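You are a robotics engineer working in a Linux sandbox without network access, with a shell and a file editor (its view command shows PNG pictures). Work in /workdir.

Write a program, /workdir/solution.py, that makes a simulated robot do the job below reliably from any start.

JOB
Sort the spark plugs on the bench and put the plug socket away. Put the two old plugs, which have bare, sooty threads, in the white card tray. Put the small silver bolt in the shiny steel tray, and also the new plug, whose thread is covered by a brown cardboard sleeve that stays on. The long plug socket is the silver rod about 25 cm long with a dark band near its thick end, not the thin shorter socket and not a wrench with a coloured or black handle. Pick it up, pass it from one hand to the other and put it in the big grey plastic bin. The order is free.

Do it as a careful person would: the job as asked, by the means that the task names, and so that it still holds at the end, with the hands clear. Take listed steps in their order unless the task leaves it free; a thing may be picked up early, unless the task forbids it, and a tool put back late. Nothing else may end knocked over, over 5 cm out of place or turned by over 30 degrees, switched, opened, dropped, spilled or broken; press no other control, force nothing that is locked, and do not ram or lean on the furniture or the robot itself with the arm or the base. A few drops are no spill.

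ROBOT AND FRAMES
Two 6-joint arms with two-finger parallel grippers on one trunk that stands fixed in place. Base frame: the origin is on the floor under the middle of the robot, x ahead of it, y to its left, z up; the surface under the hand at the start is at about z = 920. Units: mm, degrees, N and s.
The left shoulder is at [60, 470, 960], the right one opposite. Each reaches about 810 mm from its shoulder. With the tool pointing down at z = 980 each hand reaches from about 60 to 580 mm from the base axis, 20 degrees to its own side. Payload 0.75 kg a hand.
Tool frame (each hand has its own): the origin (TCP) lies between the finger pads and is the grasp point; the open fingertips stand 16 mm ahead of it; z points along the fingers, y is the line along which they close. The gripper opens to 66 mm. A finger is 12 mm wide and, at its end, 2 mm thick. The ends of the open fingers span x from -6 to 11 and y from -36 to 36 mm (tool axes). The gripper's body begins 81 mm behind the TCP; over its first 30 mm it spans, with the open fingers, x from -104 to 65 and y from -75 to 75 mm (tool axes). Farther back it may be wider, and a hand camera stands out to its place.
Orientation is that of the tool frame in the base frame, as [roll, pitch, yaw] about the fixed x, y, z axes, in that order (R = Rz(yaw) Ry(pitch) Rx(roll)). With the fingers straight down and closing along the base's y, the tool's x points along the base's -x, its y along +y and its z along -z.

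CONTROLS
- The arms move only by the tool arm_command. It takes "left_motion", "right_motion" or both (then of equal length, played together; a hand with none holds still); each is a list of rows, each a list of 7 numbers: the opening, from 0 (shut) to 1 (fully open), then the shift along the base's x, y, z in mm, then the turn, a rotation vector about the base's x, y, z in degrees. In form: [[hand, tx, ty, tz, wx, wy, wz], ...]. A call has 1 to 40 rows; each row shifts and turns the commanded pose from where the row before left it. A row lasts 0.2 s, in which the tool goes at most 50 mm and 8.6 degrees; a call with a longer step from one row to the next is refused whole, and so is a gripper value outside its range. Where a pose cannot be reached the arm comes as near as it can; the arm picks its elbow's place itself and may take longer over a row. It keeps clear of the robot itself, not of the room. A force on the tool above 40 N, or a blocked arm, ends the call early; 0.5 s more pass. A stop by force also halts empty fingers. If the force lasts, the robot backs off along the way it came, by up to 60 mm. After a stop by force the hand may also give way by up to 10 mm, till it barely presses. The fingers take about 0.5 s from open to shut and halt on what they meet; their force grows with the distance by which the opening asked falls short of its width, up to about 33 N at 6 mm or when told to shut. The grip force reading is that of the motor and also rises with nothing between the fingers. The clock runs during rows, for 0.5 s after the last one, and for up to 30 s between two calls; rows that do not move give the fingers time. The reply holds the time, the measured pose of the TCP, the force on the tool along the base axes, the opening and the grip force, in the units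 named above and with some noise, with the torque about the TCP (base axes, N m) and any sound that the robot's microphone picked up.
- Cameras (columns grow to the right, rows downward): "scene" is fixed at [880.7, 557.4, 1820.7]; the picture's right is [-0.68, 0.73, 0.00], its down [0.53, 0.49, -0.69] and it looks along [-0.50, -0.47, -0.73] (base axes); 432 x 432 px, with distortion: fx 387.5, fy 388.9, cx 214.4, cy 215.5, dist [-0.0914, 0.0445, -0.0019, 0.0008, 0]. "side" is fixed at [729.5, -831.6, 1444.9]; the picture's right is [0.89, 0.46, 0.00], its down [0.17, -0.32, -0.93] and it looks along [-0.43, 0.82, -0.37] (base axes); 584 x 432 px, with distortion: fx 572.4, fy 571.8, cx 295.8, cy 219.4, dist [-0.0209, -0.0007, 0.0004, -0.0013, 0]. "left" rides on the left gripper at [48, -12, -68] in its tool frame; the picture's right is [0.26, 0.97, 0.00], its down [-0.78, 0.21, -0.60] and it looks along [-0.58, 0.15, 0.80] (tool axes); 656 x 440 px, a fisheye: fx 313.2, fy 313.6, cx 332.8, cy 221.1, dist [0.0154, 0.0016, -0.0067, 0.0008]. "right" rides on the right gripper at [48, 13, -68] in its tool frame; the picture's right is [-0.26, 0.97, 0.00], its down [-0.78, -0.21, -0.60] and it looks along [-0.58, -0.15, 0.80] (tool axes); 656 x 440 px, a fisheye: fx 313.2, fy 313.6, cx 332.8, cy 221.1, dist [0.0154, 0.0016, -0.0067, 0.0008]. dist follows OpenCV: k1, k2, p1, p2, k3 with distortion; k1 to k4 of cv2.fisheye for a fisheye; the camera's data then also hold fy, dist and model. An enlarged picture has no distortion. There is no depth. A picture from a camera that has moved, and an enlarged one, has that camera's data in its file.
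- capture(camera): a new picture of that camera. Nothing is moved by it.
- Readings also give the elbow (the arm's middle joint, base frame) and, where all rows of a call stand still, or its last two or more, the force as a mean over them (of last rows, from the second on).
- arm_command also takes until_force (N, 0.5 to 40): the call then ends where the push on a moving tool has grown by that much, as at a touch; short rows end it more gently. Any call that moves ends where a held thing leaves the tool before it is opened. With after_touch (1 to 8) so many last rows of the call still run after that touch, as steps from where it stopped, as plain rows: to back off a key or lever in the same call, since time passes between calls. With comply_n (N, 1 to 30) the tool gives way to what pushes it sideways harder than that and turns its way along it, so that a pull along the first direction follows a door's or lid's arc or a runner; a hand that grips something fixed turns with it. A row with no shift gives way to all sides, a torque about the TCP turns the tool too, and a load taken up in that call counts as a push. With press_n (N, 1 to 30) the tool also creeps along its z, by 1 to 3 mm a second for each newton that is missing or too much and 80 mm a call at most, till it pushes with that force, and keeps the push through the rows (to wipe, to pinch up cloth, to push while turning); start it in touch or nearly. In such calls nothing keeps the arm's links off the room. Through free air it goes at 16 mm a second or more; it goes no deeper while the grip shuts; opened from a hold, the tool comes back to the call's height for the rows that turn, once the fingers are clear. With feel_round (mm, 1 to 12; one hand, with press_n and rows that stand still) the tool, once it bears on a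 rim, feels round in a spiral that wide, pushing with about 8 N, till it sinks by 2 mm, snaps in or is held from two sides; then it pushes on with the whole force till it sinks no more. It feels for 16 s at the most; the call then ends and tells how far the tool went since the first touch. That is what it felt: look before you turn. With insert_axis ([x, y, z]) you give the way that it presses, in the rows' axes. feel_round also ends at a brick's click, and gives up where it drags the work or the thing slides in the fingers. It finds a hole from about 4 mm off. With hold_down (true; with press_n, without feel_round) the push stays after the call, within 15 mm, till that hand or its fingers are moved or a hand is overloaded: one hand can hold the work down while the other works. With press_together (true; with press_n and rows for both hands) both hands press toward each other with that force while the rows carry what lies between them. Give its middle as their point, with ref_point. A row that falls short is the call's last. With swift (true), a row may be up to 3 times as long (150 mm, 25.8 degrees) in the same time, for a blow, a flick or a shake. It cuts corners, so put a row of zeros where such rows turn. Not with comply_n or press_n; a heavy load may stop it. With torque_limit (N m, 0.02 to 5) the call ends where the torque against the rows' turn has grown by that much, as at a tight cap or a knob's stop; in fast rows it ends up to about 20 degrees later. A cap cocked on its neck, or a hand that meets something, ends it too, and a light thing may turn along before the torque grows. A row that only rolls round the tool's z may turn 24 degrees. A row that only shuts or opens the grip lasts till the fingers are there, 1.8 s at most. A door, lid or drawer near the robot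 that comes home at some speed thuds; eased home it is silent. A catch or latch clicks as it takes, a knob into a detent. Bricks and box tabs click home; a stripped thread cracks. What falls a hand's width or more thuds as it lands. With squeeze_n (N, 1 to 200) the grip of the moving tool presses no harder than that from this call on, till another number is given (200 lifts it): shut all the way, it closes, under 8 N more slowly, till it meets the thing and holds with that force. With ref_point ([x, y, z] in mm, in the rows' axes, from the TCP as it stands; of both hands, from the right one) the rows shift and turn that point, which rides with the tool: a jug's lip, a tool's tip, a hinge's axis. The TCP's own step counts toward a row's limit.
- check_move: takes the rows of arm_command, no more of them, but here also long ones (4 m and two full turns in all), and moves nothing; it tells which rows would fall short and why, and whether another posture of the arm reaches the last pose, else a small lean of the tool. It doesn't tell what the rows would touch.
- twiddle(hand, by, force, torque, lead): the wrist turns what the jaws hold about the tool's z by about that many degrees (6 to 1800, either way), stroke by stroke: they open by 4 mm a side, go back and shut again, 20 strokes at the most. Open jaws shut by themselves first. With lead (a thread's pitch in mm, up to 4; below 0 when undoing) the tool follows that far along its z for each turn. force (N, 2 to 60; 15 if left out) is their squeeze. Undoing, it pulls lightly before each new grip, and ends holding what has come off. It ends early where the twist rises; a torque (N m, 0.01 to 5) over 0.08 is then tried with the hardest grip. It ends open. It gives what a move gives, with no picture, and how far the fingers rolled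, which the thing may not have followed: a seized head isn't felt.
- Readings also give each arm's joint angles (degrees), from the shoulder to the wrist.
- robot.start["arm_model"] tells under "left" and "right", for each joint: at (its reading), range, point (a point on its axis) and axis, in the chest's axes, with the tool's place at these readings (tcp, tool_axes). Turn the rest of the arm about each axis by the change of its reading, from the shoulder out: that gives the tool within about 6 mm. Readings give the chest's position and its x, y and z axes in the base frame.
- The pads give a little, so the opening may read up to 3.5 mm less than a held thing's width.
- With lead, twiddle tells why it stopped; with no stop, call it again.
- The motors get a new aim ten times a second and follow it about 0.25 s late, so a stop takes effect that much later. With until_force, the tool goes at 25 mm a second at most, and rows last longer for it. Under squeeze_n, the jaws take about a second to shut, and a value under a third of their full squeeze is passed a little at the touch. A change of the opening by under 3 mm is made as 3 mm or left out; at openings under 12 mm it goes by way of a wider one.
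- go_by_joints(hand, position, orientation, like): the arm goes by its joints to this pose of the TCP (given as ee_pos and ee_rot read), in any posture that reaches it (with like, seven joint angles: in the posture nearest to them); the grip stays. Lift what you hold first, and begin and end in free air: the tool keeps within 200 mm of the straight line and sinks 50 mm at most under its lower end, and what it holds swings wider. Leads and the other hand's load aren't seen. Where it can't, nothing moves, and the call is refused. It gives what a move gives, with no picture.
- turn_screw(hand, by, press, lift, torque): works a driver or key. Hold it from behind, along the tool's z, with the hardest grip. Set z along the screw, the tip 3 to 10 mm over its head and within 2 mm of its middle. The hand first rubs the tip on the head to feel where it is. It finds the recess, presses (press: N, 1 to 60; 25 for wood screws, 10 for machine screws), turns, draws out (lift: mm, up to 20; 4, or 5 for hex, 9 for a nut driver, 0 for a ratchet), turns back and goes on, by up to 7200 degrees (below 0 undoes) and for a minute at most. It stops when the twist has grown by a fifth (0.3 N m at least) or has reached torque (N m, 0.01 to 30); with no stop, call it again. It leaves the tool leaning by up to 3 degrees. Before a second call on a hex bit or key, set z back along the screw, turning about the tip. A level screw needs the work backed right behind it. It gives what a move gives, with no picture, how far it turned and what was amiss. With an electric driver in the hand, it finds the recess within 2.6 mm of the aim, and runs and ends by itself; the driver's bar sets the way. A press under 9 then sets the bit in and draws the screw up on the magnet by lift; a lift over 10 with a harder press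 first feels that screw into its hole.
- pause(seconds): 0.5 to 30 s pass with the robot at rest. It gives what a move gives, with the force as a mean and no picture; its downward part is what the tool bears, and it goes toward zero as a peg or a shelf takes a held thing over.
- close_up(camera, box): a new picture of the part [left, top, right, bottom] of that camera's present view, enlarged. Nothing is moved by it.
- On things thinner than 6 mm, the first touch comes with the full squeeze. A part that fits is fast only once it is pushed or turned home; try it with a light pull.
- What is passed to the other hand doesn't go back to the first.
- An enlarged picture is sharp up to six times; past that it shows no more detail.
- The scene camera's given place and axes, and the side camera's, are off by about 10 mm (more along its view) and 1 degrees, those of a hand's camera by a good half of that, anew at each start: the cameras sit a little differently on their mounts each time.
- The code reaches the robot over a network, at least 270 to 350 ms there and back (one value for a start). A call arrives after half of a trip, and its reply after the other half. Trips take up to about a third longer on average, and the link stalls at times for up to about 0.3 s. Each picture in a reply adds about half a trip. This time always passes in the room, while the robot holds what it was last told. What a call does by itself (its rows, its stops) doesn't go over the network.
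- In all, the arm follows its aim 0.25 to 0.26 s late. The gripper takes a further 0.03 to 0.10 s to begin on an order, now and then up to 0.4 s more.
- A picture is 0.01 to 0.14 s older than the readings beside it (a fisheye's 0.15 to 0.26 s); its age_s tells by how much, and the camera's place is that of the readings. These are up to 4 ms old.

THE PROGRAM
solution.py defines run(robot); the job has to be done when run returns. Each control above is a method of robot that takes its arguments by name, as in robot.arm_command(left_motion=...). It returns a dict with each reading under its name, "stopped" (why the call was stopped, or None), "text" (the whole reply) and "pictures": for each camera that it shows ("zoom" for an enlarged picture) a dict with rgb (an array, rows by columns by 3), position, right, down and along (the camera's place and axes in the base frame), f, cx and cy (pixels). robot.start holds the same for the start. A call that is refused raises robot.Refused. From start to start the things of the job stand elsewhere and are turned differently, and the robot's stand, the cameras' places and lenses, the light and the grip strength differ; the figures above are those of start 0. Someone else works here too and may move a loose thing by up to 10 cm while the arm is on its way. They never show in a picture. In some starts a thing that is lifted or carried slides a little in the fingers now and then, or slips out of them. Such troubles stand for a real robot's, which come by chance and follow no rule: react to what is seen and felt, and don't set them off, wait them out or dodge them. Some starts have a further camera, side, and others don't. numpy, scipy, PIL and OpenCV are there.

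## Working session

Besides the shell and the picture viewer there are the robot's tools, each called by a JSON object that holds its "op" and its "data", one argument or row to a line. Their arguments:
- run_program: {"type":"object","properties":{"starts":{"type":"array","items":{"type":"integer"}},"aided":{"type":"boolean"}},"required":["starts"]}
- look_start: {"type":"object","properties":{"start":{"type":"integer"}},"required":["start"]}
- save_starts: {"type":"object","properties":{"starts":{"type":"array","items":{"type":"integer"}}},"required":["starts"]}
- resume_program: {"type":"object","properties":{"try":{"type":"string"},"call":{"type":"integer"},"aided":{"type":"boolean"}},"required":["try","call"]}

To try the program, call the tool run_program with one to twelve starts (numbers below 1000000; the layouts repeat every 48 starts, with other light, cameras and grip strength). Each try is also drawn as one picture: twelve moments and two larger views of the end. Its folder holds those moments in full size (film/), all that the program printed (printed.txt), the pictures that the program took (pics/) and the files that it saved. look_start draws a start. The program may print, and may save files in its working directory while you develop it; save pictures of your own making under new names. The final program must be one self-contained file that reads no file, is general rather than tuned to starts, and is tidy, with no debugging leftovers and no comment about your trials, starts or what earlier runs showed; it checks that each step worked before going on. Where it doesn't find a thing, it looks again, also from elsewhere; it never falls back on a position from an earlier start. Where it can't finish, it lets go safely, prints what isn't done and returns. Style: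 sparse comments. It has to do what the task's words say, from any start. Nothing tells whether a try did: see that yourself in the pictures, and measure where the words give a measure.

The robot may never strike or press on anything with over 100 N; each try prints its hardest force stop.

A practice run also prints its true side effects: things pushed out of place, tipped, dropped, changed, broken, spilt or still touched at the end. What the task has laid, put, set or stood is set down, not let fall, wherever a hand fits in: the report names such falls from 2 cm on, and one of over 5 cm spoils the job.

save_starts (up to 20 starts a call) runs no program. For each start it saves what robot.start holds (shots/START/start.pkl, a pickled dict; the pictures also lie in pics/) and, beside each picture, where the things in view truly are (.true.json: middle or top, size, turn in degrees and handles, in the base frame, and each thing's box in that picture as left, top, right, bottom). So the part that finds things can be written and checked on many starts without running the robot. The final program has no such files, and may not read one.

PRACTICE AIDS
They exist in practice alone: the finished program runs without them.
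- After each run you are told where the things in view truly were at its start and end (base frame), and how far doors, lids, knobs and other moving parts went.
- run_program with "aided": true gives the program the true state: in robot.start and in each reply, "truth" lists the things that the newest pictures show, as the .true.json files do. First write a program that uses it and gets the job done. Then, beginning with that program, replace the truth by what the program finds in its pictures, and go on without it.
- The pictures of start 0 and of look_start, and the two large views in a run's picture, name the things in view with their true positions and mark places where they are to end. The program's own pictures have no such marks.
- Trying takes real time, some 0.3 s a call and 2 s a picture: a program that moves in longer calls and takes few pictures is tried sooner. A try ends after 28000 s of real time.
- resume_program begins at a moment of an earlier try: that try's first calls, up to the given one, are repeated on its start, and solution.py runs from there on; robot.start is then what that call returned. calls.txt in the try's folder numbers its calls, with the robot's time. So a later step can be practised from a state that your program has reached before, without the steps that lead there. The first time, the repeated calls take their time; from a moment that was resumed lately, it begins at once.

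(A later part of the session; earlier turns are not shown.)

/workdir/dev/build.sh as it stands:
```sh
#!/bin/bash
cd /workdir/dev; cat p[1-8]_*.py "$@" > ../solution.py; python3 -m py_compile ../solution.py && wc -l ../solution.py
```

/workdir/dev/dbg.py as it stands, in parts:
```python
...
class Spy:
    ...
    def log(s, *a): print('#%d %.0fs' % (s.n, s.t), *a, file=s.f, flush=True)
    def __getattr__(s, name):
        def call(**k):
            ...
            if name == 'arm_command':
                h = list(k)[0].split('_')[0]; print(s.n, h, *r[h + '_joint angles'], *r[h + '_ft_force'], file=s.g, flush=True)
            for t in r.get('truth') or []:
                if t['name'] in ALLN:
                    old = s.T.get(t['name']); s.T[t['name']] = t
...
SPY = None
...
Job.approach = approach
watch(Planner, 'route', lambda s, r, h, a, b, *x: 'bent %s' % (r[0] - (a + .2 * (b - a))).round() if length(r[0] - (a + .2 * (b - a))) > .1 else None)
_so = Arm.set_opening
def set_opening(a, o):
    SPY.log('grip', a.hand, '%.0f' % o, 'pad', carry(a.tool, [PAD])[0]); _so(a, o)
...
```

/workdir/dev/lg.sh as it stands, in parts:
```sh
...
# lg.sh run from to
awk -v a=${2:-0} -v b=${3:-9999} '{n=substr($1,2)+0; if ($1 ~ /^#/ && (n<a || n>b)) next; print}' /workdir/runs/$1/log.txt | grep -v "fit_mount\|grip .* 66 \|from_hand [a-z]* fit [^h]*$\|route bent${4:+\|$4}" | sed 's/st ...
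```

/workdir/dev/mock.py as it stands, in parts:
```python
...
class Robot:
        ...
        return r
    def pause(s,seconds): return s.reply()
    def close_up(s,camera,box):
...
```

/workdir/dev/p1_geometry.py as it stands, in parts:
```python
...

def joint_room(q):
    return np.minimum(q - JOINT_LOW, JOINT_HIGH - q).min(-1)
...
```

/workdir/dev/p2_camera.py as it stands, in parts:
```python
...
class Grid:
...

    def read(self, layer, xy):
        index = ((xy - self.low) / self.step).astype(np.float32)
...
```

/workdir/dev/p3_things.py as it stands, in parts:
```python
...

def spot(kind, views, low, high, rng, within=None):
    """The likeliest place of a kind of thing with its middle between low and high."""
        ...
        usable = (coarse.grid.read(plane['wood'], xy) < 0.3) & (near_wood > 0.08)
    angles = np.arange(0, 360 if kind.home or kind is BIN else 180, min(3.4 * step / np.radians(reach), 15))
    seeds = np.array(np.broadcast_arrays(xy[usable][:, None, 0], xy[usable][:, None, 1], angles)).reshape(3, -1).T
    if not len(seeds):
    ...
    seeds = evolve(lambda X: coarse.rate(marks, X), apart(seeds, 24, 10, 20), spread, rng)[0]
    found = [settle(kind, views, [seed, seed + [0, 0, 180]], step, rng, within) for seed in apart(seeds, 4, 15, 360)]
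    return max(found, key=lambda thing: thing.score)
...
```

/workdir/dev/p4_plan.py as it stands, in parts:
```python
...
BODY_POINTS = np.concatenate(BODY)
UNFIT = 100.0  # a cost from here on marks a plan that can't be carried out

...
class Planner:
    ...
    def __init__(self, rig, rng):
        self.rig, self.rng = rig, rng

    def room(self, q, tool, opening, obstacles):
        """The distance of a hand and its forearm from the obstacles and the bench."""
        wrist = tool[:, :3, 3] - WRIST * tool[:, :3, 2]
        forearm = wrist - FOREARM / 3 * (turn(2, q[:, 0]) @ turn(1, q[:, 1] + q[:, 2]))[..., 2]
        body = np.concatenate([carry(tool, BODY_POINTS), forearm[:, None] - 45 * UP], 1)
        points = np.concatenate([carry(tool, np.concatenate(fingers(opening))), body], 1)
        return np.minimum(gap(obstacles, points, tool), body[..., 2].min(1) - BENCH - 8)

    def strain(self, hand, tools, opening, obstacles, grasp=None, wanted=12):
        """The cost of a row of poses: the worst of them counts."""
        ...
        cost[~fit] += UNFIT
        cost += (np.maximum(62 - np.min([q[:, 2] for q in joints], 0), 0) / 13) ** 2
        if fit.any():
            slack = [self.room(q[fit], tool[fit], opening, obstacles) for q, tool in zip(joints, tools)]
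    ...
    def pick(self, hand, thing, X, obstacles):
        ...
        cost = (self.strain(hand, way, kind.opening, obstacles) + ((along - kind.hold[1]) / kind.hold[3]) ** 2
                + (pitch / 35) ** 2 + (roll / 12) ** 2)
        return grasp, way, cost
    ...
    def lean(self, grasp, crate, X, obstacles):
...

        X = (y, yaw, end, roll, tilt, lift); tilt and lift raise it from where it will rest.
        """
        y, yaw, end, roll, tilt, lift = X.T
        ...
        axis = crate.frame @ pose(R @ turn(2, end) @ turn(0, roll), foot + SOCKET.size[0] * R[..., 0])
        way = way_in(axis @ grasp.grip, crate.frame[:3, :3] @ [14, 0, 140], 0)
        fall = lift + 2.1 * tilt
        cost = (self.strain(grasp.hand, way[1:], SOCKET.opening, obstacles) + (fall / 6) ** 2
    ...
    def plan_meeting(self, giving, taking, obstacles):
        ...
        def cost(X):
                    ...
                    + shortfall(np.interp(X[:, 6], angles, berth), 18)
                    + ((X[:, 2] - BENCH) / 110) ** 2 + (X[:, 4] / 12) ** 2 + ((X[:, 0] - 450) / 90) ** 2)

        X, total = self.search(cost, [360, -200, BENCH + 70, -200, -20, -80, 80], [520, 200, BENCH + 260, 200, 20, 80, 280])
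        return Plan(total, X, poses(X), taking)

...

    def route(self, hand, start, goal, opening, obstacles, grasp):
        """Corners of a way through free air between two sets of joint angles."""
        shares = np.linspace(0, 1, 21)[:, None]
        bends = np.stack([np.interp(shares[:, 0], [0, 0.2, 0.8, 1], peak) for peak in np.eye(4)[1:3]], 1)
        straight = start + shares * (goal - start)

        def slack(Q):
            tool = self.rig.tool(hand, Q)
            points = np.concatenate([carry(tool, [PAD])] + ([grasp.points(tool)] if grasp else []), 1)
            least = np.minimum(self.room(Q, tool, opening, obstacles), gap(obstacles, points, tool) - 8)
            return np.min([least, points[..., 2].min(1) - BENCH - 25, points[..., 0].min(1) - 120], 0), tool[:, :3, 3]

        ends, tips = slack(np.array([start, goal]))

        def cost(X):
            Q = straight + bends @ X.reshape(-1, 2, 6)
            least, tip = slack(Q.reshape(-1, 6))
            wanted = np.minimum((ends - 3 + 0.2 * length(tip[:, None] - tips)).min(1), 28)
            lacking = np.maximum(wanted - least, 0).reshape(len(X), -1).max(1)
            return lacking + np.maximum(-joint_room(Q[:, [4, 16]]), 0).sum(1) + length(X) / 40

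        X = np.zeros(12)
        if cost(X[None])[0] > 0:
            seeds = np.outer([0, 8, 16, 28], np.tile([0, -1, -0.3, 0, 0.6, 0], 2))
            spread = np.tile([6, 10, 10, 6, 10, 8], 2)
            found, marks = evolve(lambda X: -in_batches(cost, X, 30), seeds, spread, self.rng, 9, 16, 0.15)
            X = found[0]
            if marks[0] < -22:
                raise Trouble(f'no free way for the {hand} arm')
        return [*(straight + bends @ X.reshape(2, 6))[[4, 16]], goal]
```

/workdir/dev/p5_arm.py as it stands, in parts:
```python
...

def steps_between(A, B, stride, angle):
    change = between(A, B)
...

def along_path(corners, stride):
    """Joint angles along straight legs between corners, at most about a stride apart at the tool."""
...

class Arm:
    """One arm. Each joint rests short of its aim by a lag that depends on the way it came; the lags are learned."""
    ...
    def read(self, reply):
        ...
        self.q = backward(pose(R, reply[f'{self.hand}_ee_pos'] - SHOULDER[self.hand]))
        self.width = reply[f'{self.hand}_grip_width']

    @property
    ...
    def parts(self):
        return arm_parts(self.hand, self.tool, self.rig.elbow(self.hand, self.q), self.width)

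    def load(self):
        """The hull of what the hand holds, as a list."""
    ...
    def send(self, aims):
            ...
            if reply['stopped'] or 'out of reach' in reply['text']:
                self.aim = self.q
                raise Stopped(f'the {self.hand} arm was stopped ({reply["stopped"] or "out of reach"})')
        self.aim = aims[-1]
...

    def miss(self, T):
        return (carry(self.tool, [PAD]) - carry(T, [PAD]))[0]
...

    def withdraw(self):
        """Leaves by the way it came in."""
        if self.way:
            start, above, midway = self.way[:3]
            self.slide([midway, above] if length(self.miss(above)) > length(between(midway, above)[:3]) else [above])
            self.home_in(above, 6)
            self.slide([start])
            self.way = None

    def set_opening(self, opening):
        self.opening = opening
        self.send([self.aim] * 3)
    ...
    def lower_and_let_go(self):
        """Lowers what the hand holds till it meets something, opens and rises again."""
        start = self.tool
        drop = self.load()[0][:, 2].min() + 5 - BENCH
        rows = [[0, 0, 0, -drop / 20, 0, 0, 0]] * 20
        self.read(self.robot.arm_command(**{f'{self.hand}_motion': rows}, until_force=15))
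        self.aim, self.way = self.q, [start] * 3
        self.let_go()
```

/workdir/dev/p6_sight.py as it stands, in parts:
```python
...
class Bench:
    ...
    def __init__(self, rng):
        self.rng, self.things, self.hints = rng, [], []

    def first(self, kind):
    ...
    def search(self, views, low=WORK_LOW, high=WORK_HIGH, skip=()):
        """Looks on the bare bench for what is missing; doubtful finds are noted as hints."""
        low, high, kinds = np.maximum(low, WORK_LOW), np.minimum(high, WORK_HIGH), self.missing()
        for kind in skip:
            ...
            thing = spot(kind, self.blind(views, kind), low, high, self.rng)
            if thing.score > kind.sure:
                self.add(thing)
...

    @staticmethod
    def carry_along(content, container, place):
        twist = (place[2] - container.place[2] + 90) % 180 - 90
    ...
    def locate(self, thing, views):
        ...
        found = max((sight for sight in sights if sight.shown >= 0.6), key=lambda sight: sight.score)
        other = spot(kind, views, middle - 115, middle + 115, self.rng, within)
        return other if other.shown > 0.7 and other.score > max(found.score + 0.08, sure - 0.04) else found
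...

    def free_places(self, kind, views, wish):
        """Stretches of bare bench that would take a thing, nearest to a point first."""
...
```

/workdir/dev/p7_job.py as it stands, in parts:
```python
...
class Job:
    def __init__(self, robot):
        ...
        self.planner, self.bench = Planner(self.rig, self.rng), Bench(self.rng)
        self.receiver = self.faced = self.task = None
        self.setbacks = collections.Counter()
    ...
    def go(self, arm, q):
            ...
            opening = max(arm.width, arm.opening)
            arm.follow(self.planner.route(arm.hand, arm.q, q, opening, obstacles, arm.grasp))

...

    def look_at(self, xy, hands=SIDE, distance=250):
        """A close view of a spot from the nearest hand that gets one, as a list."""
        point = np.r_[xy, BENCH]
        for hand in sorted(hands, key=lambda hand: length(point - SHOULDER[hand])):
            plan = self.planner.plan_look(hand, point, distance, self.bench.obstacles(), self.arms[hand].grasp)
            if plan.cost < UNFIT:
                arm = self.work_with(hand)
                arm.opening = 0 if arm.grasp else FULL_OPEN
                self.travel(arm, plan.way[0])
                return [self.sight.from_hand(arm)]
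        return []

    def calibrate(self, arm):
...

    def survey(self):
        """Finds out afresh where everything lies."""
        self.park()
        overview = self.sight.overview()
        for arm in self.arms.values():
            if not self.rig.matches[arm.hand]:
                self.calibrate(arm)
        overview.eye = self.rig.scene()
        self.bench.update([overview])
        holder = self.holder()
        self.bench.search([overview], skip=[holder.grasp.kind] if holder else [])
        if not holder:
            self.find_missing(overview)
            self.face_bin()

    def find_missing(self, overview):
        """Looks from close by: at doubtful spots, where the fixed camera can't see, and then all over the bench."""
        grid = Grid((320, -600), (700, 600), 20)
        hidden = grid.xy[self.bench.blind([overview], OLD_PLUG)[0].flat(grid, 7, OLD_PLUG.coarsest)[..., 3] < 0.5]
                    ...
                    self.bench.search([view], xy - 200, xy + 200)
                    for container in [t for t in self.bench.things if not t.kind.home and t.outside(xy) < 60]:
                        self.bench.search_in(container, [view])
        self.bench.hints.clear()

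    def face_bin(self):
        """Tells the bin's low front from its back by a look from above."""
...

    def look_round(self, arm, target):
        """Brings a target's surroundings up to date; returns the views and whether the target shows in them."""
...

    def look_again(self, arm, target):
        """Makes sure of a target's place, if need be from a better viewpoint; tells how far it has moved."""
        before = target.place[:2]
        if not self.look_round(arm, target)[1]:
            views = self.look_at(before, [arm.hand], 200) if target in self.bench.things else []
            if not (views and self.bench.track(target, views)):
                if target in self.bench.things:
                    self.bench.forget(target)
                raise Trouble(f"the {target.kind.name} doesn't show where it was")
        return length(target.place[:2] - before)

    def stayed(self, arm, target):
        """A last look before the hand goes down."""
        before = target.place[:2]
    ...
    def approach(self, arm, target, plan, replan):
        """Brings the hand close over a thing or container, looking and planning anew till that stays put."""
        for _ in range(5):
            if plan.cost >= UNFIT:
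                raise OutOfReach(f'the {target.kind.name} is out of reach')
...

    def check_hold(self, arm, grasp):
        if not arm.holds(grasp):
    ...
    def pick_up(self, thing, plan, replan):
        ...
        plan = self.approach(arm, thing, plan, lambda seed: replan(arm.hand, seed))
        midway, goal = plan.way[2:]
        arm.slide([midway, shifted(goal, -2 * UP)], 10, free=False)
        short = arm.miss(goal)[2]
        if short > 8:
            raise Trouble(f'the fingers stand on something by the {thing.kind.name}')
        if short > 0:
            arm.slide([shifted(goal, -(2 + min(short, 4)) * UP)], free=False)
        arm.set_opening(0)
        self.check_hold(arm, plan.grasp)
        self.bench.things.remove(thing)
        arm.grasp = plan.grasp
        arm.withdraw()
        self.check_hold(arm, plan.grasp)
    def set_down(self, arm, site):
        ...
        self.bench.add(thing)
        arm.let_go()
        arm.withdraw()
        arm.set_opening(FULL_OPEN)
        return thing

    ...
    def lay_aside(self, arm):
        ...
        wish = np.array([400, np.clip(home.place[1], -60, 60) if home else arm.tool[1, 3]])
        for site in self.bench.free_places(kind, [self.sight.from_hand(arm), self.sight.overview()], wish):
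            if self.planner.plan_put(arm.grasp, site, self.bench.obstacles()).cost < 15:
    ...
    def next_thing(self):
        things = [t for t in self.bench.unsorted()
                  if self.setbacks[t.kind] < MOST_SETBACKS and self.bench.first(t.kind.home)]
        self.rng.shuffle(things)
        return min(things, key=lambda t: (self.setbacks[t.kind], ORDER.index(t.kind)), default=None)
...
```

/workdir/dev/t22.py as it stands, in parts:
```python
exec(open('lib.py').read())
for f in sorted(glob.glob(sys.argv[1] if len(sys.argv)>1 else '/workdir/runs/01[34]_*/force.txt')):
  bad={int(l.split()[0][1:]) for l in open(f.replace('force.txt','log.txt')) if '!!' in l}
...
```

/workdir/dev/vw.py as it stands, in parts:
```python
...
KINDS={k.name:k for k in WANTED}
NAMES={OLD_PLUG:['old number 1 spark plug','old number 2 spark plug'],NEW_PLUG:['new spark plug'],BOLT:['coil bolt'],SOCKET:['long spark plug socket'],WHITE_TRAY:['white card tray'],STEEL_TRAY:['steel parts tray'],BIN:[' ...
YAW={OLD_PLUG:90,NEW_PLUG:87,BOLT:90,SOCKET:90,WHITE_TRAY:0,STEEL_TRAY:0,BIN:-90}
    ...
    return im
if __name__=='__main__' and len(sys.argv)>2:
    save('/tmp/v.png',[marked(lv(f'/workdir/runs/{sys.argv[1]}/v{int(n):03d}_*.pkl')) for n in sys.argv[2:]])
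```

View /tmp/v.png

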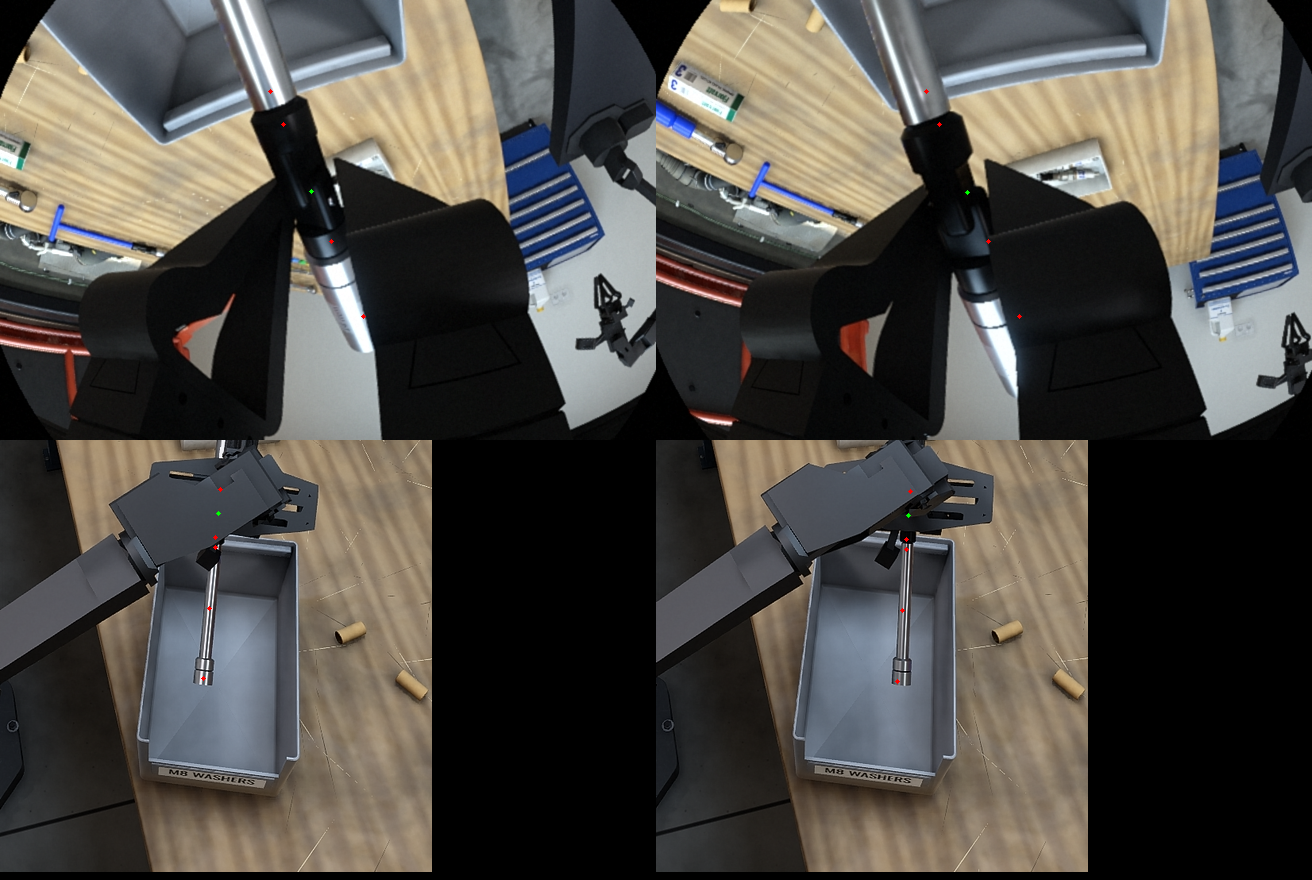

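```bash
cd /workdir/dev; export OMP_NUM_THREADS=1 OPENBLAS_NUM_THREADS=1; cat > t23.py <<'E'
exec(open('vw.py').read().split("if __name__")[0])
rng=np.random.default_rng(0)
def both(views,tr):
    p=np.array([*tr['centre'][:2],tr['yaw']-90]);o=[]
    for a in (0,180):
        u=turn(2,p[2])[:,0]*[1,1,0]
        o.append(max((settle(BIN,views,[p+[0,0,a]+k*u],3,rng) for k in (-20,0,20)),key=lambda t:t.score))
    return '%.2f/%.2f(%d)'%(o[0].score,o[1].score,length(o[1].place[:2]-o[0].place[:2]))
for run in sorted(glob.glob('/workdir/runs/01[34]_*')):
    fs=sorted(glob.glob(run+'/v*.pkl'));ov=lv([f for f in fs if 'over' in f][0])
    L=[l for l in open(run+'/log.txt') if 'from_hand' in l or 'look_at' in l];tr=ov['T']['parts bin']
    c=[lv(f) for f in fs[1:9] if 'scene' not in f and 'over' not in f]
    top=min(c,key=lambda d:length(d['eye'][:2,3]-tr['centre'][:2]))
    ov['view'].eye=lv([f for f in fs if 'scene' in f][0])['eye']
    print(run[-11:],tr['centre'],'over',both([ov['view']],tr),'top',both([top['view']],tr),'both',both([top['view'],ov['view']],tr),carry(inverse(Thing(BIN,[*tr['centre'][:2],tr['yaw']-90]).frame),[top['eye'][:3,3],ov['view'].eye[:3,3]]).round().tolist())
    if run[-2:] in('12','18'):
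        ims=globals().setdefault('ims',[]);F=Thing(BIN,[*tr['centre'][:2],tr['yaw']-90]).frame
        for v in (ov['view'],top['view']):
            ims.append(patch(v.picture,v.eye,shifted(F,125*UP),(-190,190),(-140,140),.8,0))
            for a,b in ((-116,-73.5),(116,73.5),(-116,73.5),(116,-73.5)): cv2.circle(ims[-1],(int((a+190)/.8),int((b+140)/.8)),3,(255,0,0),-1)
save('/tmp/v.png',ims)
E
python3 t23.py
```

```text
/013_start0 [429.0, -225.0, 982.0] over 0.62/0.53(26) top 0.90/0.79(6) both 0.64/0.47(28) [[-73.0, 77.0, 299.0], [830.0, -369.0, 904.0]]
013_start22 [506.0, -258.0, 982.0] over 0.75/0.65(33) top 0.77/0.66(3) both 0.71/0.53(32) [[-103.0, 102.0, 300.0], [938.0, 247.0, 843.0]]
/014_start1 [389.0, -165.0, 982.0] over 0.65/0.46(31) top 0.81/0.65(6) both 0.65/0.46(7) [[-96.0, 93.0, 304.0], [-616.0, -13.0, 776.0]]
014_start10 [400.0, -82.0, 982.0] over 0.68/0.58(6) top 0.68/0.50(7) both 0.62/0.50(5) [[-115.0, -110.0, 301.0], [164.0, 790.0, 925.0]]
014_start12 [503.0, -348.0, 982.0] over 0.78/0.70(16) top 0.80/0.88(5) both 0.77/0.66(12) [[97.0, -114.0, 305.0], [376.0, -47.0, 876.0]]
014_start18 [359.0, -131.0, 982.0] over 0.53/0.36(23) top 0.47/0.39(10) both 0.54/0.36(13) [[162.0, -17.0, 297.0], [-327.0, 591.0, 1010.0]]
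/014_start2 [550.0, -220.0, 982.0] over 0.63/0.48(29) top 0.78/0.67(6) both 0.61/0.45(10) [[155.0, 72.0, 293.0], [-722.0, -304.0, 707.0]]
014_start22 [506.0, -258.0, 982.0] over 0.75/0.65(33) top 0.77/0.66(4) both 0.71/0.54(32) [[-102.0, 101.0, 301.0], [938.0, 247.0, 842.0]]
```

View /tmp/v.png

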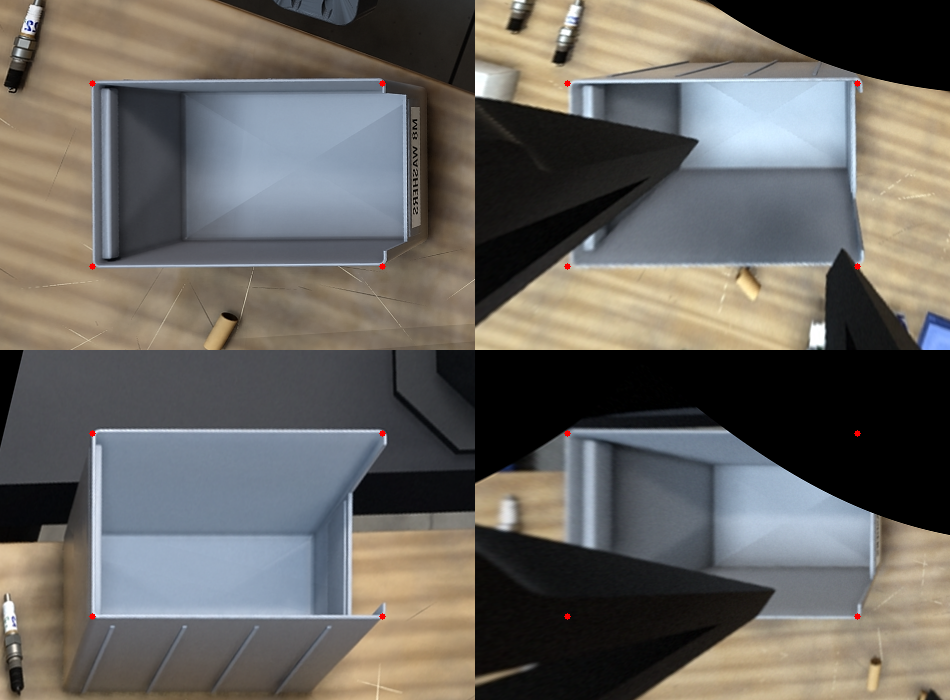

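```bash
cd /workdir/dev; python3 - <<'E'
exec(open('ed.py').read())
# ---------------- arm
cut(P5,'class Arm:','    def read(','''def in_stairs(path, stride):
    """With the elbow nearly straight, the friction of shoulder and elbow turning against each other reads as an
    overload. There they take turns, first the one that lifts the hand."""
    stairs = path[:1]
    for a, b in zip(path, path[1:]):
        if min(a[2], b[2]) > STRETCHED or (b[1] - a[1]) * (b[2] - a[2]) >= 0:
            stairs.append(b)
            continue
        steps = np.linspace(a, b, int(np.ceil(abs(b - a)[1:3].max() * 8 / stride)) + 1)
        for low, high in zip(steps, steps[1:]):
            corner = (low + high) / 2
            corner[1:3] = np.minimum(low, high)[1:3]
            stairs += [corner, corner, high, high]
    return stairs


class Arm:
    """One arm. Each joint rests short of its aim by a lag that depends on the way it came; the lags are learned."""
    LAGS = np.array([[-0.2, -0.5, 0.3, -0.1, -0.4, -0.2], [0.2, 1.6, 1.2, 0.2, 0.0, 0.2]])  # rising, falling

    def __init__(self, robot, hand, rig):
        self.robot, self.hand, self.rig = robot, hand, rig
        self.read(robot.start)
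        self.aim, self.opening, self.grasp, self.way = self.q, FULL_OPEN, None, None
        self.lags, self.aim_known = self.LAGS.copy(), True

''')
sub(P5,'''        self.width = reply[f'{self.hand}_grip_width']
''','''        self.width, self.posture = reply[f'{self.hand}_grip_width'], reply[f'{self.hand}_joint angles']
''')
sub(P5,"                self.aim = self.q\n                raise","                self.aim, self.aim_known = self.q, False\n                raise")
cut(P5,'    @staticmethod\n    def sag','    def miss(','''    def reset_aim(self):
        """After a stop only a move to an absolute pose tells again what the arm is aiming at."""
        if not self.aim_known:
            self.aim_known, T = True, forward(self.aim)[0]
            self.read(self.robot.go_by_joints(
                hand=self.hand, position=(T[:3, 3] + SHOULDER[self.hand]).tolist(), like=list(self.posture),
                orientation=Rotation.from_matrix(T[:3, :3]).as_euler('xyz', degrees=True).tolist()))

    def lags_at(self, q):
        """The shoulder's lag on the way up grows with the arm's reach."""
        T = forward(q)[0]
        return self.lags + np.outer([0, 1], np.eye(6)[1]) * 0.007 * (length(T[:2, 3] - WRIST * T[:2, 2]) - 400)

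    def follow(self, corners, stride=40, free=True):
        """Goes through these joint angles; only a move that ends in free air tells about the lags."""
        path = along_path([self.q, *corners], stride)
        at, aim, sense, aims = self.q, self.aim, np.zeros(6), []
        for q in in_stairs([self.q, *path], stride):
            moves = abs(q - at) > 0.1
            sense = np.where(moves, np.sign(q - at), sense)
            if q[2] < STRETCHED and moves[1:3].any():
                sense[1:3], moves[1:3] = sense[1 + abs(q - at)[1:3].argmax()], True
            at, aim = np.where(moves, q, at), np.where(moves, q - np.where(sense > 0, *self.lags_at(q)), aim)
            aims.append(aim)
        self.send(aims[1:] + [aim])
        if free:
            surprise = (self.q - self.aim - self.lags_at(self.q)) * [sense > 0, sense < 0]
            if self.aim_known and abs(surprise[:, [0, 1]]).max() > 2.5:
                raise Stopped(f'something holds the {self.hand} arm back')
            self.lags = np.clip(self.lags + 0.6 * surprise, self.LAGS - 1.3, self.LAGS + 1.3)

    def relax(self):
        """Stops pressing; the joints' friction keeps the hand where it is."""
        self.send([self.q - self.lags_at(self.q).mean(0)] * 2)

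''')
sub(P5,'''def steps_between(''','''STRETCHED = 55.0


def steps_between(''')
cut(P5,'    def withdraw(','    def set_opening(','''    def withdraw(self):
        """Leaves by the way it came in; with a load, no higher than it must."""
        if self.way:
            clear, above, midway = self.way[:3]
            self.slide([midway, above] if length(self.miss(above)) > length(between(midway, above)[:3]) else [above])
            self.home_in(above, 7)
            if not self.grasp:
                self.slide([clear])
            self.way = None

''')
sub(P5,"self.aim, self.way = self.q, [start] * 3","self.aim, self.aim_known, self.way = self.q, False, [start] * 3")
sub(P5,'''        start = self.tool
        drop = self.load()[0][:, 2].min() + 5 - BENCH
        rows = [[0, 0, 0, -drop / 20, 0, 0, 0]] * 20
        self.read(self.robot.arm_command(**{f'{self.hand}_motion': rows}, until_force=15))
        self.aim, self.aim_known, self.way = self.q, False, [start] * 3
        self.let_go()
''','''        self.way = [self.tool] * 3
        drop = self.load()[0][:, 2].min() + 5 - BENCH
        for depth in np.linspace(0, drop, int(drop / 12) + 2)[1:]:
            goal = shifted(self.way[0], -depth * UP)
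            self.slide([goal], 10, free=False)
            if self.miss(goal)[2] > 8:
                break
        self.let_go()
''')
sub(P5,'"""Lowers what the hand holds till it meets something, opens and rises again."""','"""Lowers what the hand holds till it meets something, and opens."""')
# ---------------- planner
sub(P4,'''        self.rig, self.rng = rig, rng

    def room(''','''        self.rig, self.rng, self.edge = rig, rng, 0.0

    def room(''')
cut(P4,"        wrist = tool[:, :3, 3] - WRIST","    def strain(",'''        wrist = tool[:, :3, 3] - WRIST * tool[:, :3, 2]
        forearm = carry(pose(turn(2, q[:, 0]) @ turn(1, q[:, 1] + q[:, 2]), wrist), FOREARM_POINTS)
        body = np.concatenate([carry(tool, BODY_POINTS), forearm], 1)
        points = np.concatenate([carry(tool, np.concatenate(fingers(opening))), body], 1)
        return np.minimum(gap(obstacles, points, tool), body[..., 2].min(1) - BENCH - 8)

''')
sub(P4,"UNFIT = 100.0","FOREARM_POINTS = loft((30, -38, 38, -38, 38), (-210, -38, 38, -38, 38), 40)\nUNFIT = 100.0")
sub(P4,"        cost += (np.maximum(62 - np.min([q[:, 2] for q in joints], 0), 0) / 13) ** 2\n","        cost += (np.maximum([55, 40] - np.min(joints, 0)[:, [2, 4]], 0) ** 2).sum(1) / 15 ** 2\n")
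sub(P4,'''        way = way_in(axis @ grasp.grip, crate.frame[:3, :3] @ [14, 0, 140], 0)
''','''        tool = axis @ grasp.grip
        level = crate.frame[:3, :3] @ turn(2, yaw) @ np.swapaxes(crate.frame[:3, :3] @ R, 1, 2) @ tool[:, :3, :3]
        above = pose(level, tool[:, :3, 3] + carry(pose(crate.frame[:3, :3]), np.c_[35 + 0 * y, 0 * y, 118 - lift - 2.7 * tilt]))
        way = [above, above, shifted(tool, crate.frame[:3, :3] @ [25, 0, 35]), tool]
''')
sub(P4,"        X = (y, yaw, end, roll, tilt, lift); tilt and lift raise it from where it will rest.\n","        X = (y, yaw, end, roll, tilt, lift); tilt and lift raise it from where it will rest. It comes in level.\n")
sub(P4,"+ (pitch / 35) ** 2 + (roll / 12) ** 2)","+ (pitch / 35) ** 2 + (roll / kind.height / 1.6) ** 2)")
sub(P4,'''                    + ((X[:, 2] - BENCH) / 110) ** 2 + (X[:, 4] / 12) ** 2 + ((X[:, 0] - 450) / 90) ** 2)

        X, total = self.search(cost, [360, -200, BENCH + 70, -200, -20, -80, 80], [520, 200, BENCH + 260, 200, 20, 80, 280])
''','''                    + ((X[:, 2] - BENCH) / 80) ** 2 + (X[:, 4] / 12) ** 2 + (np.maximum(self.edge + 130 - X[:, 0], 0) / 50) ** 2)

        X, total = self.search(cost, [self.edge + 40, -200, BENCH + 55, -200, -20, -80, 80],
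                               [self.edge + 250, 200, BENCH + 260, 200, 20, 80, 280])
''')
cut(P4,"    def route(",None,'''    def route(self, hand, start, goal, opening, obstacles, grasp):
        """A way through free air between two sets of joint angles; a load is kept low and over the bench."""
        straight = np.array([start] * 3 + along_path([start, goal], 28) + [goal] * 2)
        wanted = 15 if grasp else 28

        def slack(Q):
            tool = self.rig.tool(hand, Q)
            points = carry(tool, [PAD])
            if grasp:
                held = grasp.points(tool)
                droop = 0.2 * length(held - points) if grasp.kind is SOCKET else 0
                points = np.concatenate([points, held - np.multiply.outer(droop + grasp.kind.size[1], UP)], 1)
            return np.min([self.room(Q, tool, opening, obstacles), gap(obstacles, points, tool), 4 * joint_room(Q) + wanted,
                           points[..., 2].min(1) - BENCH - 12, points[..., 0].min(1) - 120], 0)

        least = slack(straight)
        if not grasp and least.min() > wanted - 5:
            return [goal]
        offsets = np.array([(out, up) for out in range(-120, 61, 30) for up in (*range(-45, 45, 9), *range(45, 220, 25))])
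        tools = self.rig.tool(hand, straight)[:, None]
        outward = turn(2, straight[:, 0])[:, None, :, 0]
        tools = shifted(tools, offsets[:, :1] * outward + offsets[:, 1:] * UP)
        Q = self.rig.joints(hand, tools)
        room = in_batches(slack, Q.reshape(-1, 6), 400).reshape(Q.shape[:2])
        costs = 0.1 * np.maximum(wanted - room, 0) ** 2 + (offsets ** 2).sum(1) / 100 ** 2
        if grasp:
            middle = (tools @ inverse(grasp.grip))[..., :3, 3]
            costs += (middle[..., 2] - BENCH) / 50 + (np.maximum(self.edge + 70 - middle[..., 0], 0) / 40) ** 2
        steps = length(offsets[:, None] - offsets)
        steps = np.where(steps < 40, (steps / 30) ** 2, 1e6)
        home = length(offsets).argmin()
        total, came_from = steps[home], []
        for cost in costs[1:-1]:
            options = (total + cost)[:, None] + steps
            total, came_from = options.min(0), [options.argmin(0)] + came_from
        chosen = list(itertools.accumulate(came_from, lambda i, before: before[i], initial=home))[:0:-1]
        rows = np.arange(1, len(Q) - 1)
        if room[rows, chosen].min() < min(least[0], least[-1], 6) - 4:
            raise Trouble(f'no free way for the {hand} arm')
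        return [*Q[rows, chosen], goal]
''')
s=open(P5).read();i=s.index('def along_path');j=s.index('def in_stairs');ap=s[i:j];open(P5,'w').write(s[:i]+s[j:])
sub(P1,'def joint_room(',ap+'def joint_room(')
# ---------------- things
sub(P3,"def spot(kind, views, low, high, rng, within=None):","def spot(kind, views, low, high, rng, within=None, facing=None):")
sub(P3,'''    angles = np.arange(0, 360 if kind.home or kind is BIN else 180, min(3.4 * step / np.radians(reach), 15))
''','''    flips = [0, 180] if facing is None and (kind.home or kind is BIN) else [0]
    angles = (facing or 0) + np.arange(-90, flips[-1] + 90, min(3.4 * step / np.radians(reach), 15))
''')
sub(P3,"[seed, seed + [0, 0, 180]], step, rng, within)","seed + np.outer(flips, UP), step, rng, within)")
# ---------------- bench
sub(P6,"        self.rng, self.things, self.hints = rng, [], []\n",'''        self.rng, self.things, self.hints, self.edge = rng, [], [], None

    def find_edge(self, overview):
        """Finds where the bench begins, along x."""
        grid = Grid(WORK_LOW - 60, WORK_HIGH, 4)
        sheet = overview.flat(grid)
        share = (wood_of(sheet) * sheet[..., 3]).sum(1) / (sheet[..., 3].sum(1) + 20)
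        self.edge = grid.xy[np.argmax(share > 0.4), 0, 0]
''')
cut(P6,"        low, high, kinds = np.maximum","            if thing.score > kind.sure:",'''        kinds = self.missing()
        for kind in skip:
            kinds.remove(kind)
        for kind in kinds:
            first = np.maximum(low, [self.edge + 0.7 * kind.size[1], WORK_LOW[1]])
            last = np.minimum(high, WORK_HIGH - (70 if kind.home else 0))
            if (last - first).min() < 10:
                continue
            thing = spot(kind, self.blind(views, kind), first, last, self.rng)
''')
sub(P6,"other = spot(kind, views, middle - 115, middle + 115, self.rng, within)","other = spot(kind, views, middle - 115, middle + 115, self.rng, within, thing.place[2] if kind is BIN else None)")
cut(P6,"    def free_places(",None,'''    def free_places(self, kind, views, wish, origin):
        """Stretches of bare bench that would take a thing, nearest to a point first, and then the place it came from."""
        site = Kind('bench', kind.size + [16, 24], 0, [], 0)
        x, y = site.size
        marks = [('clear', [0], strip(-x, x, np.linspace(-y, y, 7), 8), 1)]
        places = self.rng.uniform([self.edge + 70, -500, 0], [620, 500, 180], (6000, 3))
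        evidence = Evidence(self.blind(views, kind), Grid(WORK_LOW - 100, WORK_HIGH, 3), site)
        places = places[evidence.rate(marks, places) > 0.1]
        places = apart(places[np.argsort(length(places[:, :2] - wish))], 6, 50, 45)
        return [Thing(site, place) for place in [*places, origin]]
''')
# ---------------- job
sub(P7,"arm.follow(self.planner.route(arm.hand, arm.q, q, opening, obstacles, arm.grasp))","arm.follow(self.planner.route(arm.hand, arm.q, q, opening, obstacles, arm.grasp), 30 if arm.grasp else 40)")
cut(P7,"    def survey(","    def find_missing(",'''    def survey(self):
        """Finds out afresh where everything lies."""
        self.park()
        overview = self.sight.overview()
        for arm in self.arms.values():
            if not self.rig.matches[arm.hand]:
                self.calibrate(arm)
        overview.eye, holder = self.rig.scene(), self.holder()
        if not self.bench.edge:
            self.bench.find_edge(overview)
            self.planner.edge = self.bench.edge
        self.bench.update([overview])
        self.bench.search([overview], skip=[holder.grasp.kind] if holder else [])
        if not holder:
            self.face_bin(overview)
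            self.find_missing(overview)

''')
sub(P7,'''                    for container in [t for t in self.bench.things if not t.kind.home and t.outside(xy) < 60]:
                        self.bench.search_in(container, [view])
''','''                    for container in [t for t in self.bench.things if not t.kind.home and t.outside(xy) < 60]:
                        self.bench.search_in(container, [view])
                    self.face_bin(overview)
''')
cut(P7,"    def face_bin(","    def look_round(",'''    def face_bin(self, overview):
        """Makes sure of a newly found bin, and tells its low front from its back, by views from several sides."""
        crate, views = self.bench.first(BIN), [overview]
        if not crate or crate is self.faced:
            return
        for offset in (0, 60, -60):
            views += self.look_at(carry(crate.frame, [offset * ALONG])[0, :2], distance=340)
            overview.eye = self.rig.scene()
            seeds = crate.place + np.outer([-20, 0, 20], crate.frame[:3, 0])
            worse, better = sorted((settle(BIN, views, seeds + flip * UP, 3, self.rng) for flip in (0, 180)),
                                   key=lambda thing: thing.score)
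            crate.place = better.place
            if better.score > max(worse.score + 0.09, BIN.sure):
                break
        if better.score > BIN.sure - 0.05:
            self.faced = crate
        else:
            self.bench.things.remove(crate)

''')
cut(P7,"    def look_again(","    def stayed(",'''    def look_again(self, arm, target):
        """Makes sure of a target's place, if need be from a better viewpoint; tells how far it has moved."""
        before = target.place[:2]
        if not self.look_round(arm, target)[1]:
            if target not in self.bench.things:
                self.bench.things.append(target)
            if not (self.look_at(before, [arm.hand], 200 + target.kind.height, False) and self.look_round(arm, target)[1]):
                if target in self.bench.things:
                    self.bench.forget(target)
                raise Trouble(f"the {target.kind.name} doesn't show where it was")
        return length(target.place[:2] - before)

''')
sub(P7,'''    def look_at(self, xy, hands=SIDE, distance=250):
        """A close view of a spot from the nearest hand that gets one, as a list."""
''','''    def look_at(self, xy, hands=SIDE, distance=250):
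        """A close view of a spot from the nearest hand that gets one, as a list."""
        arm = self.aim_camera(xy, hands, distance)
        return [self.sight.from_hand(arm)] if arm else []

    def aim_camera(self, xy, hands, distance):
''')
sub(P7,'''                return [self.sight.from_hand(arm)]
        return []
''','''                return arm
        return None
''')
sub(P7,"self.look_at(before, [arm.hand], 200 + target.kind.height, False)","self.aim_camera(before, [arm.hand], 200 + target.kind.height)")
cut(P7,"        for _ in range(5):\n            if plan.cost >= UNFIT","    def check_hold(",'''        first = 1 if arm.grasp else 0
        for _ in range(6):
            if plan.cost >= UNFIT:
                raise OutOfReach(f'the {target.kind.name} is out of reach')
            arm.opening = 0 if arm.grasp else FULL_OPEN
            self.travel(arm, plan.way[first])
            hover = arm.tool
            shift = self.look_again(arm, target)
            plan = replan(plan.X if shift < 15 else None)
            if shift < 15 and plan.cost >= UNFIT:
                plan = replan(None)
            change = between(hover, plan.way[first])
            if plan.cost >= UNFIT or length(change[:3]) > 30 or length(change[3:]) > 15:
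                continue
            if length(arm.miss(hover)) > 1:
                self.travel(arm, plan.way[first])
            arm.opening, arm.way = 0 if arm.grasp else target.kind.opening, plan.way
            arm.slide(plan.way[first:2])
            if arm.grasp or self.stayed(arm, target):
                arm.home_in(plan.way[1])
                return plan
            plan = replan(None)
        raise Trouble(f"the {target.kind.name} doesn't keep still")

''')
cut(P7,"        midway, goal = plan.way[2:]","        self.check_hold(arm, plan.grasp)",'''        midway, goal = plan.way[2:]
        arm.slide([midway, shifted(goal, -2 * UP)], 10, free=False)
        if arm.miss(goal)[2] > 8 + 0.15 * abs(plan.X[3]):
            raise Trouble(f'the fingers stand on something by the {thing.kind.name}')
        # in a rolled hand the lower finger stands on the bench first, so it gets down fully only half shut
        for opening in [2 * thing.kind.size[1] + 7] * bool(abs(plan.X[3]) > 9) + [0]:
            short = arm.miss(goal)[2]
            if short > 0:
                arm.slide([shifted(goal, -(2 + min(short, 3)) * UP)], free=False)
            arm.relax()
            arm.set_opening(opening)
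''')
sub(P7,"        arm.grasp = plan.grasp\n        arm.withdraw()","        arm.grasp, self.origin = plan.grasp, thing.place\n        arm.withdraw()")
sub(P7,"self.receiver = self.faced = self.task = None","self.receiver = self.faced = self.task = self.origin = None")
sub(P7,"self.sight.overview()], wish):","self.sight.overview()], wish, self.origin):")
sub(P7,"                arm.let_go()\n            arm.withdraw()\n","                arm.let_go()\n            arm.withdraw()\n            arm.reset_aim()\n")
sub(P7,'''        things = [t for t in self.bench.unsorted()
                  if self.setbacks[t.kind] < MOST_SETBACKS and self.bench.first(t.kind.home)]
''','''        things = [t for t in self.bench.unsorted() if self.setbacks[t.kind] < MOST_SETBACKS
                  and self.bench.first(t.kind.home) and (self.bench.first(BIN) or self.setbacks['search'] >= 2)]
''')
D='dbg.py'
sub(D,"print(s.n, h, *r[h + '_joint angles'], *r[h + '_ft_force'], file=s.g, flush=True)","print(s.n, h, *r[h + '_joint angles'], *r[h + '_ft_force'], file=s.g, flush=True)\n            if name == 'go_by_joints': s.log('reset', k['hand'], np.subtract(r[k['hand'] + '_ee_pos'], k['position']), 'was', carry(forward(s.job.arms[k['hand']].q)[0], [[0, 0, 0]])[0] + SHOULDER[k['hand']] - k['position'], r['text'][:60].replace('\\n', ' '))")
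cut(D,"watch(Planner, 'route'","_so = ","""watch(Planner, 'route', lambda s, r, h, a, b, o, ob, g: 'heights %s' % (s.rig.tool(h, np.array(r))[::2, 2, 3] - BENCH).round().astype(int) if len(r) > 1 else None)
watch(Bench, 'find_edge', lambda s, r, v: s.edge)
watch(Job, 'face_bin', lambda s, r, v: s.faced and err(s.faced) + ' true yaw %s' % (SPY.T.get('parts bin', {}).get('yaw', 0) - 90))
def lagrow(a, r, c, *x, **k):
    builtins.print(SPY.n, a.hand, 'free' if k.get('free', x[1] if len(x) > 1 else True) else 'touch', 'q', a.q.round(1), 'miss', (a.q - c[-1]).round(1), 'lag', (a.q - a.aim).round(1), file=LAG, flush=True)
import builtins; LAG = open('lag.txt', 'w')
watch(Arm, 'follow', lagrow)
""")
s=open('mock.py').read().replace("    def pause(","    def go_by_joints(s,**k): return s.reply()\n    def pause(");open('mock.py','w').write(s)
E
grep -n "moved\|truth" ../runs/007_*/printed.txt | head -5; ./build.sh dbg.py; export OMP_NUM_THREADS=1 OPENBLAS_NUM_THREADS=1; (timeout 280 python3 mock.py 2 2>&1 | tail -3 &  timeout 280 python3 mock.py 10 2>&1 | tail -3; wait); for s in 2 10; do grep 'route\|approach\|edge\|face\|Trace\|File\|Error\|end' /tmp/mock$s/log.txt | cut -c1-150 | head -32; done
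```

```text
1883 ../solution.py
Not done: the bolt isn't known to be in the steel tray.
Not done: the old plug isn't known to be in the white tray.
Not done: the plug socket wasn't passed from hand to hand.
#24 10s find_edge 398.0 
#293 283s approach left old plug cost 2.0 [ -2. -30.   0.  -6.  -0. -14. 181.  18.   4. -10.] miss [0.2 0.2 0.2] (1.5s)
#298 287s route heights [53 51 56 53 60 59 59 60 61 55 58 71 68 74 53 62] 
#304 311s route heights [ 53  48  56  56  55  56  66  76  87  98 131] 
#318 317s route heights [131  97  84  71  59  58  57  75  71] 
#323 330s approach left white tray cost 38.4 [-19. -16.   9.  23. -20.  13.] miss [-0. -0.  0.] (2.0s)
#435 465s approach left old plug cost 6.3 [ -5.  35. 180. -21.  -7. -17. 184.  18.   3.  -6.] miss [0. 0. 0.] (1.0s)
#459 484s end cpu 228 wall 254
#25 10s find_edge 290.0 
#92 86s route heights [170 175 176 186 197 209 221 221] 
#184 184s route heights [170 175 176 186 198 209 221 221] 
#270 270s route heights [170 175 176 186 197 209 221 221] 
#294 300s approach left new plug cost 0.2 [ -5.  -1. 180.  -0.   0. -15. 180.  -0.   1.  -4.] miss [0.4 0.5 0. ] (2.2s)
#298 303s route heights [42 44 46 48 59 61 62 63 63 63 54 45 44 44] 
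#303 310s approach left steel tray cost 0.1 [  2.  15. 180.   1.   0. -11.] miss [0.4 0.2 0. ] (1.6s)
#321 321s approach left bolt cost 0.1 [ -5.  -2.   0.  -0.  -0. -13.  47.   0.  -1.  -2.] miss [-0.5 -0.6 -0. ] (1.8s)
#325 323s route heights [46 47 49 51 61 53] 
#329 326s approach left steel tray cost 0.1 [ -1. -14.  49.   0.   0. -14.] miss [0. 0. 0.] (1.4s)
#346 344s approach left old plug cost 0.9 [  -2.   -2.  180.   -2.   -3.  -15. -180.   15.   -4.  -15.] miss [0.7 0.6 0. ] (1.1s)
#350 347s route heights [48 49 60 63 66 59 52] 
#355 351s approach left white tray cost 0.8 [ -6. -14.  -0. -15.   5.  -3.] miss [ 0.1  0.1 -0. ] (1.3s)
#373 364s approach left old plug cost 3.0 [  2. -10.   0.  -3.   9.  13. 200.  -0.  -8.   1.] miss [-0.1 -0.1 -0. ] (1.1s)
#378 367s route heights [52 52 53 46 48 59 62 65 69 73 66] 
#383 375s approach left white tray cost 2.7 [ -8.  13. 200.  -1. -10.  -4.] miss [-0. -0.  0.] (1.3s)
#434 421s face_bin bin[ 352. -106.  265.] err[-48. -24.] true yaw -6.0 (2.0s)
#441 427s approach left plug socket cost 1.3 [-15.   0.   0.   0.] miss [-0.  0.  0.] (1.4s)
#445 430s route heights [ 73  79 111 116 126 106  98  92 113] 
#447 436s route heights [269 266 262 258 255 253 251 250 249 249 250 250 250 250 250 248 245 241 236 228 237 234 238 213 194 182 131 113] 
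#456 460s route heights [107 117 142 172 205 233 283 331 328 276 224 182 159 166 168 175] 
#486 491s route heights [184 185 177 175 162 111 102  70] 
#493 522s approach right bench cost 2.4 [ -5.  -1. 186.  29.  -3. -15.] miss [-0.  0. -0.] (1.7s)
#500 533s route heights [136 152 163 172 196 217 235 249 260 267 271 271 271] 
#508 556s approach left old plug cost 3.0 [  -6.   13.  180.   -3.    2.   13. -187.    9.    8.   -3.] miss [-0.3 -0.2 -0. ] (1.3s)
#513 559s route heights [50 51 53 55 57 59 60 62 64 65 66 68 69 61 63 64 65 57 58] 
#518 568s approach left white tray cost 2.5 [  6.  12. 183.   9.  10. -11.] miss [ 0.  0. -0.] (2.4s)
#543 591s face_bin bin[397. -68. 355.] err[-3. 14.] true yaw -6.0 
#555 591s face_bin bin[397. -68. 355.] err[-3. 14.] true yaw -6.0 
#561 597s approach left old plug cost 8.5 [ -4.  -1. 180. -29.   5.  12.   2.  -7.   6.   2.] miss [-0. -0.  0.] (1.0s)
#569 601s route heights [52 54 57 70 74 69 64 59 68] 
#574 606s approach left white tray cost 2.1 [  4.  12.   6.  -7.   9. -15.] miss [-0.  0. -0.] (1.5s)
```

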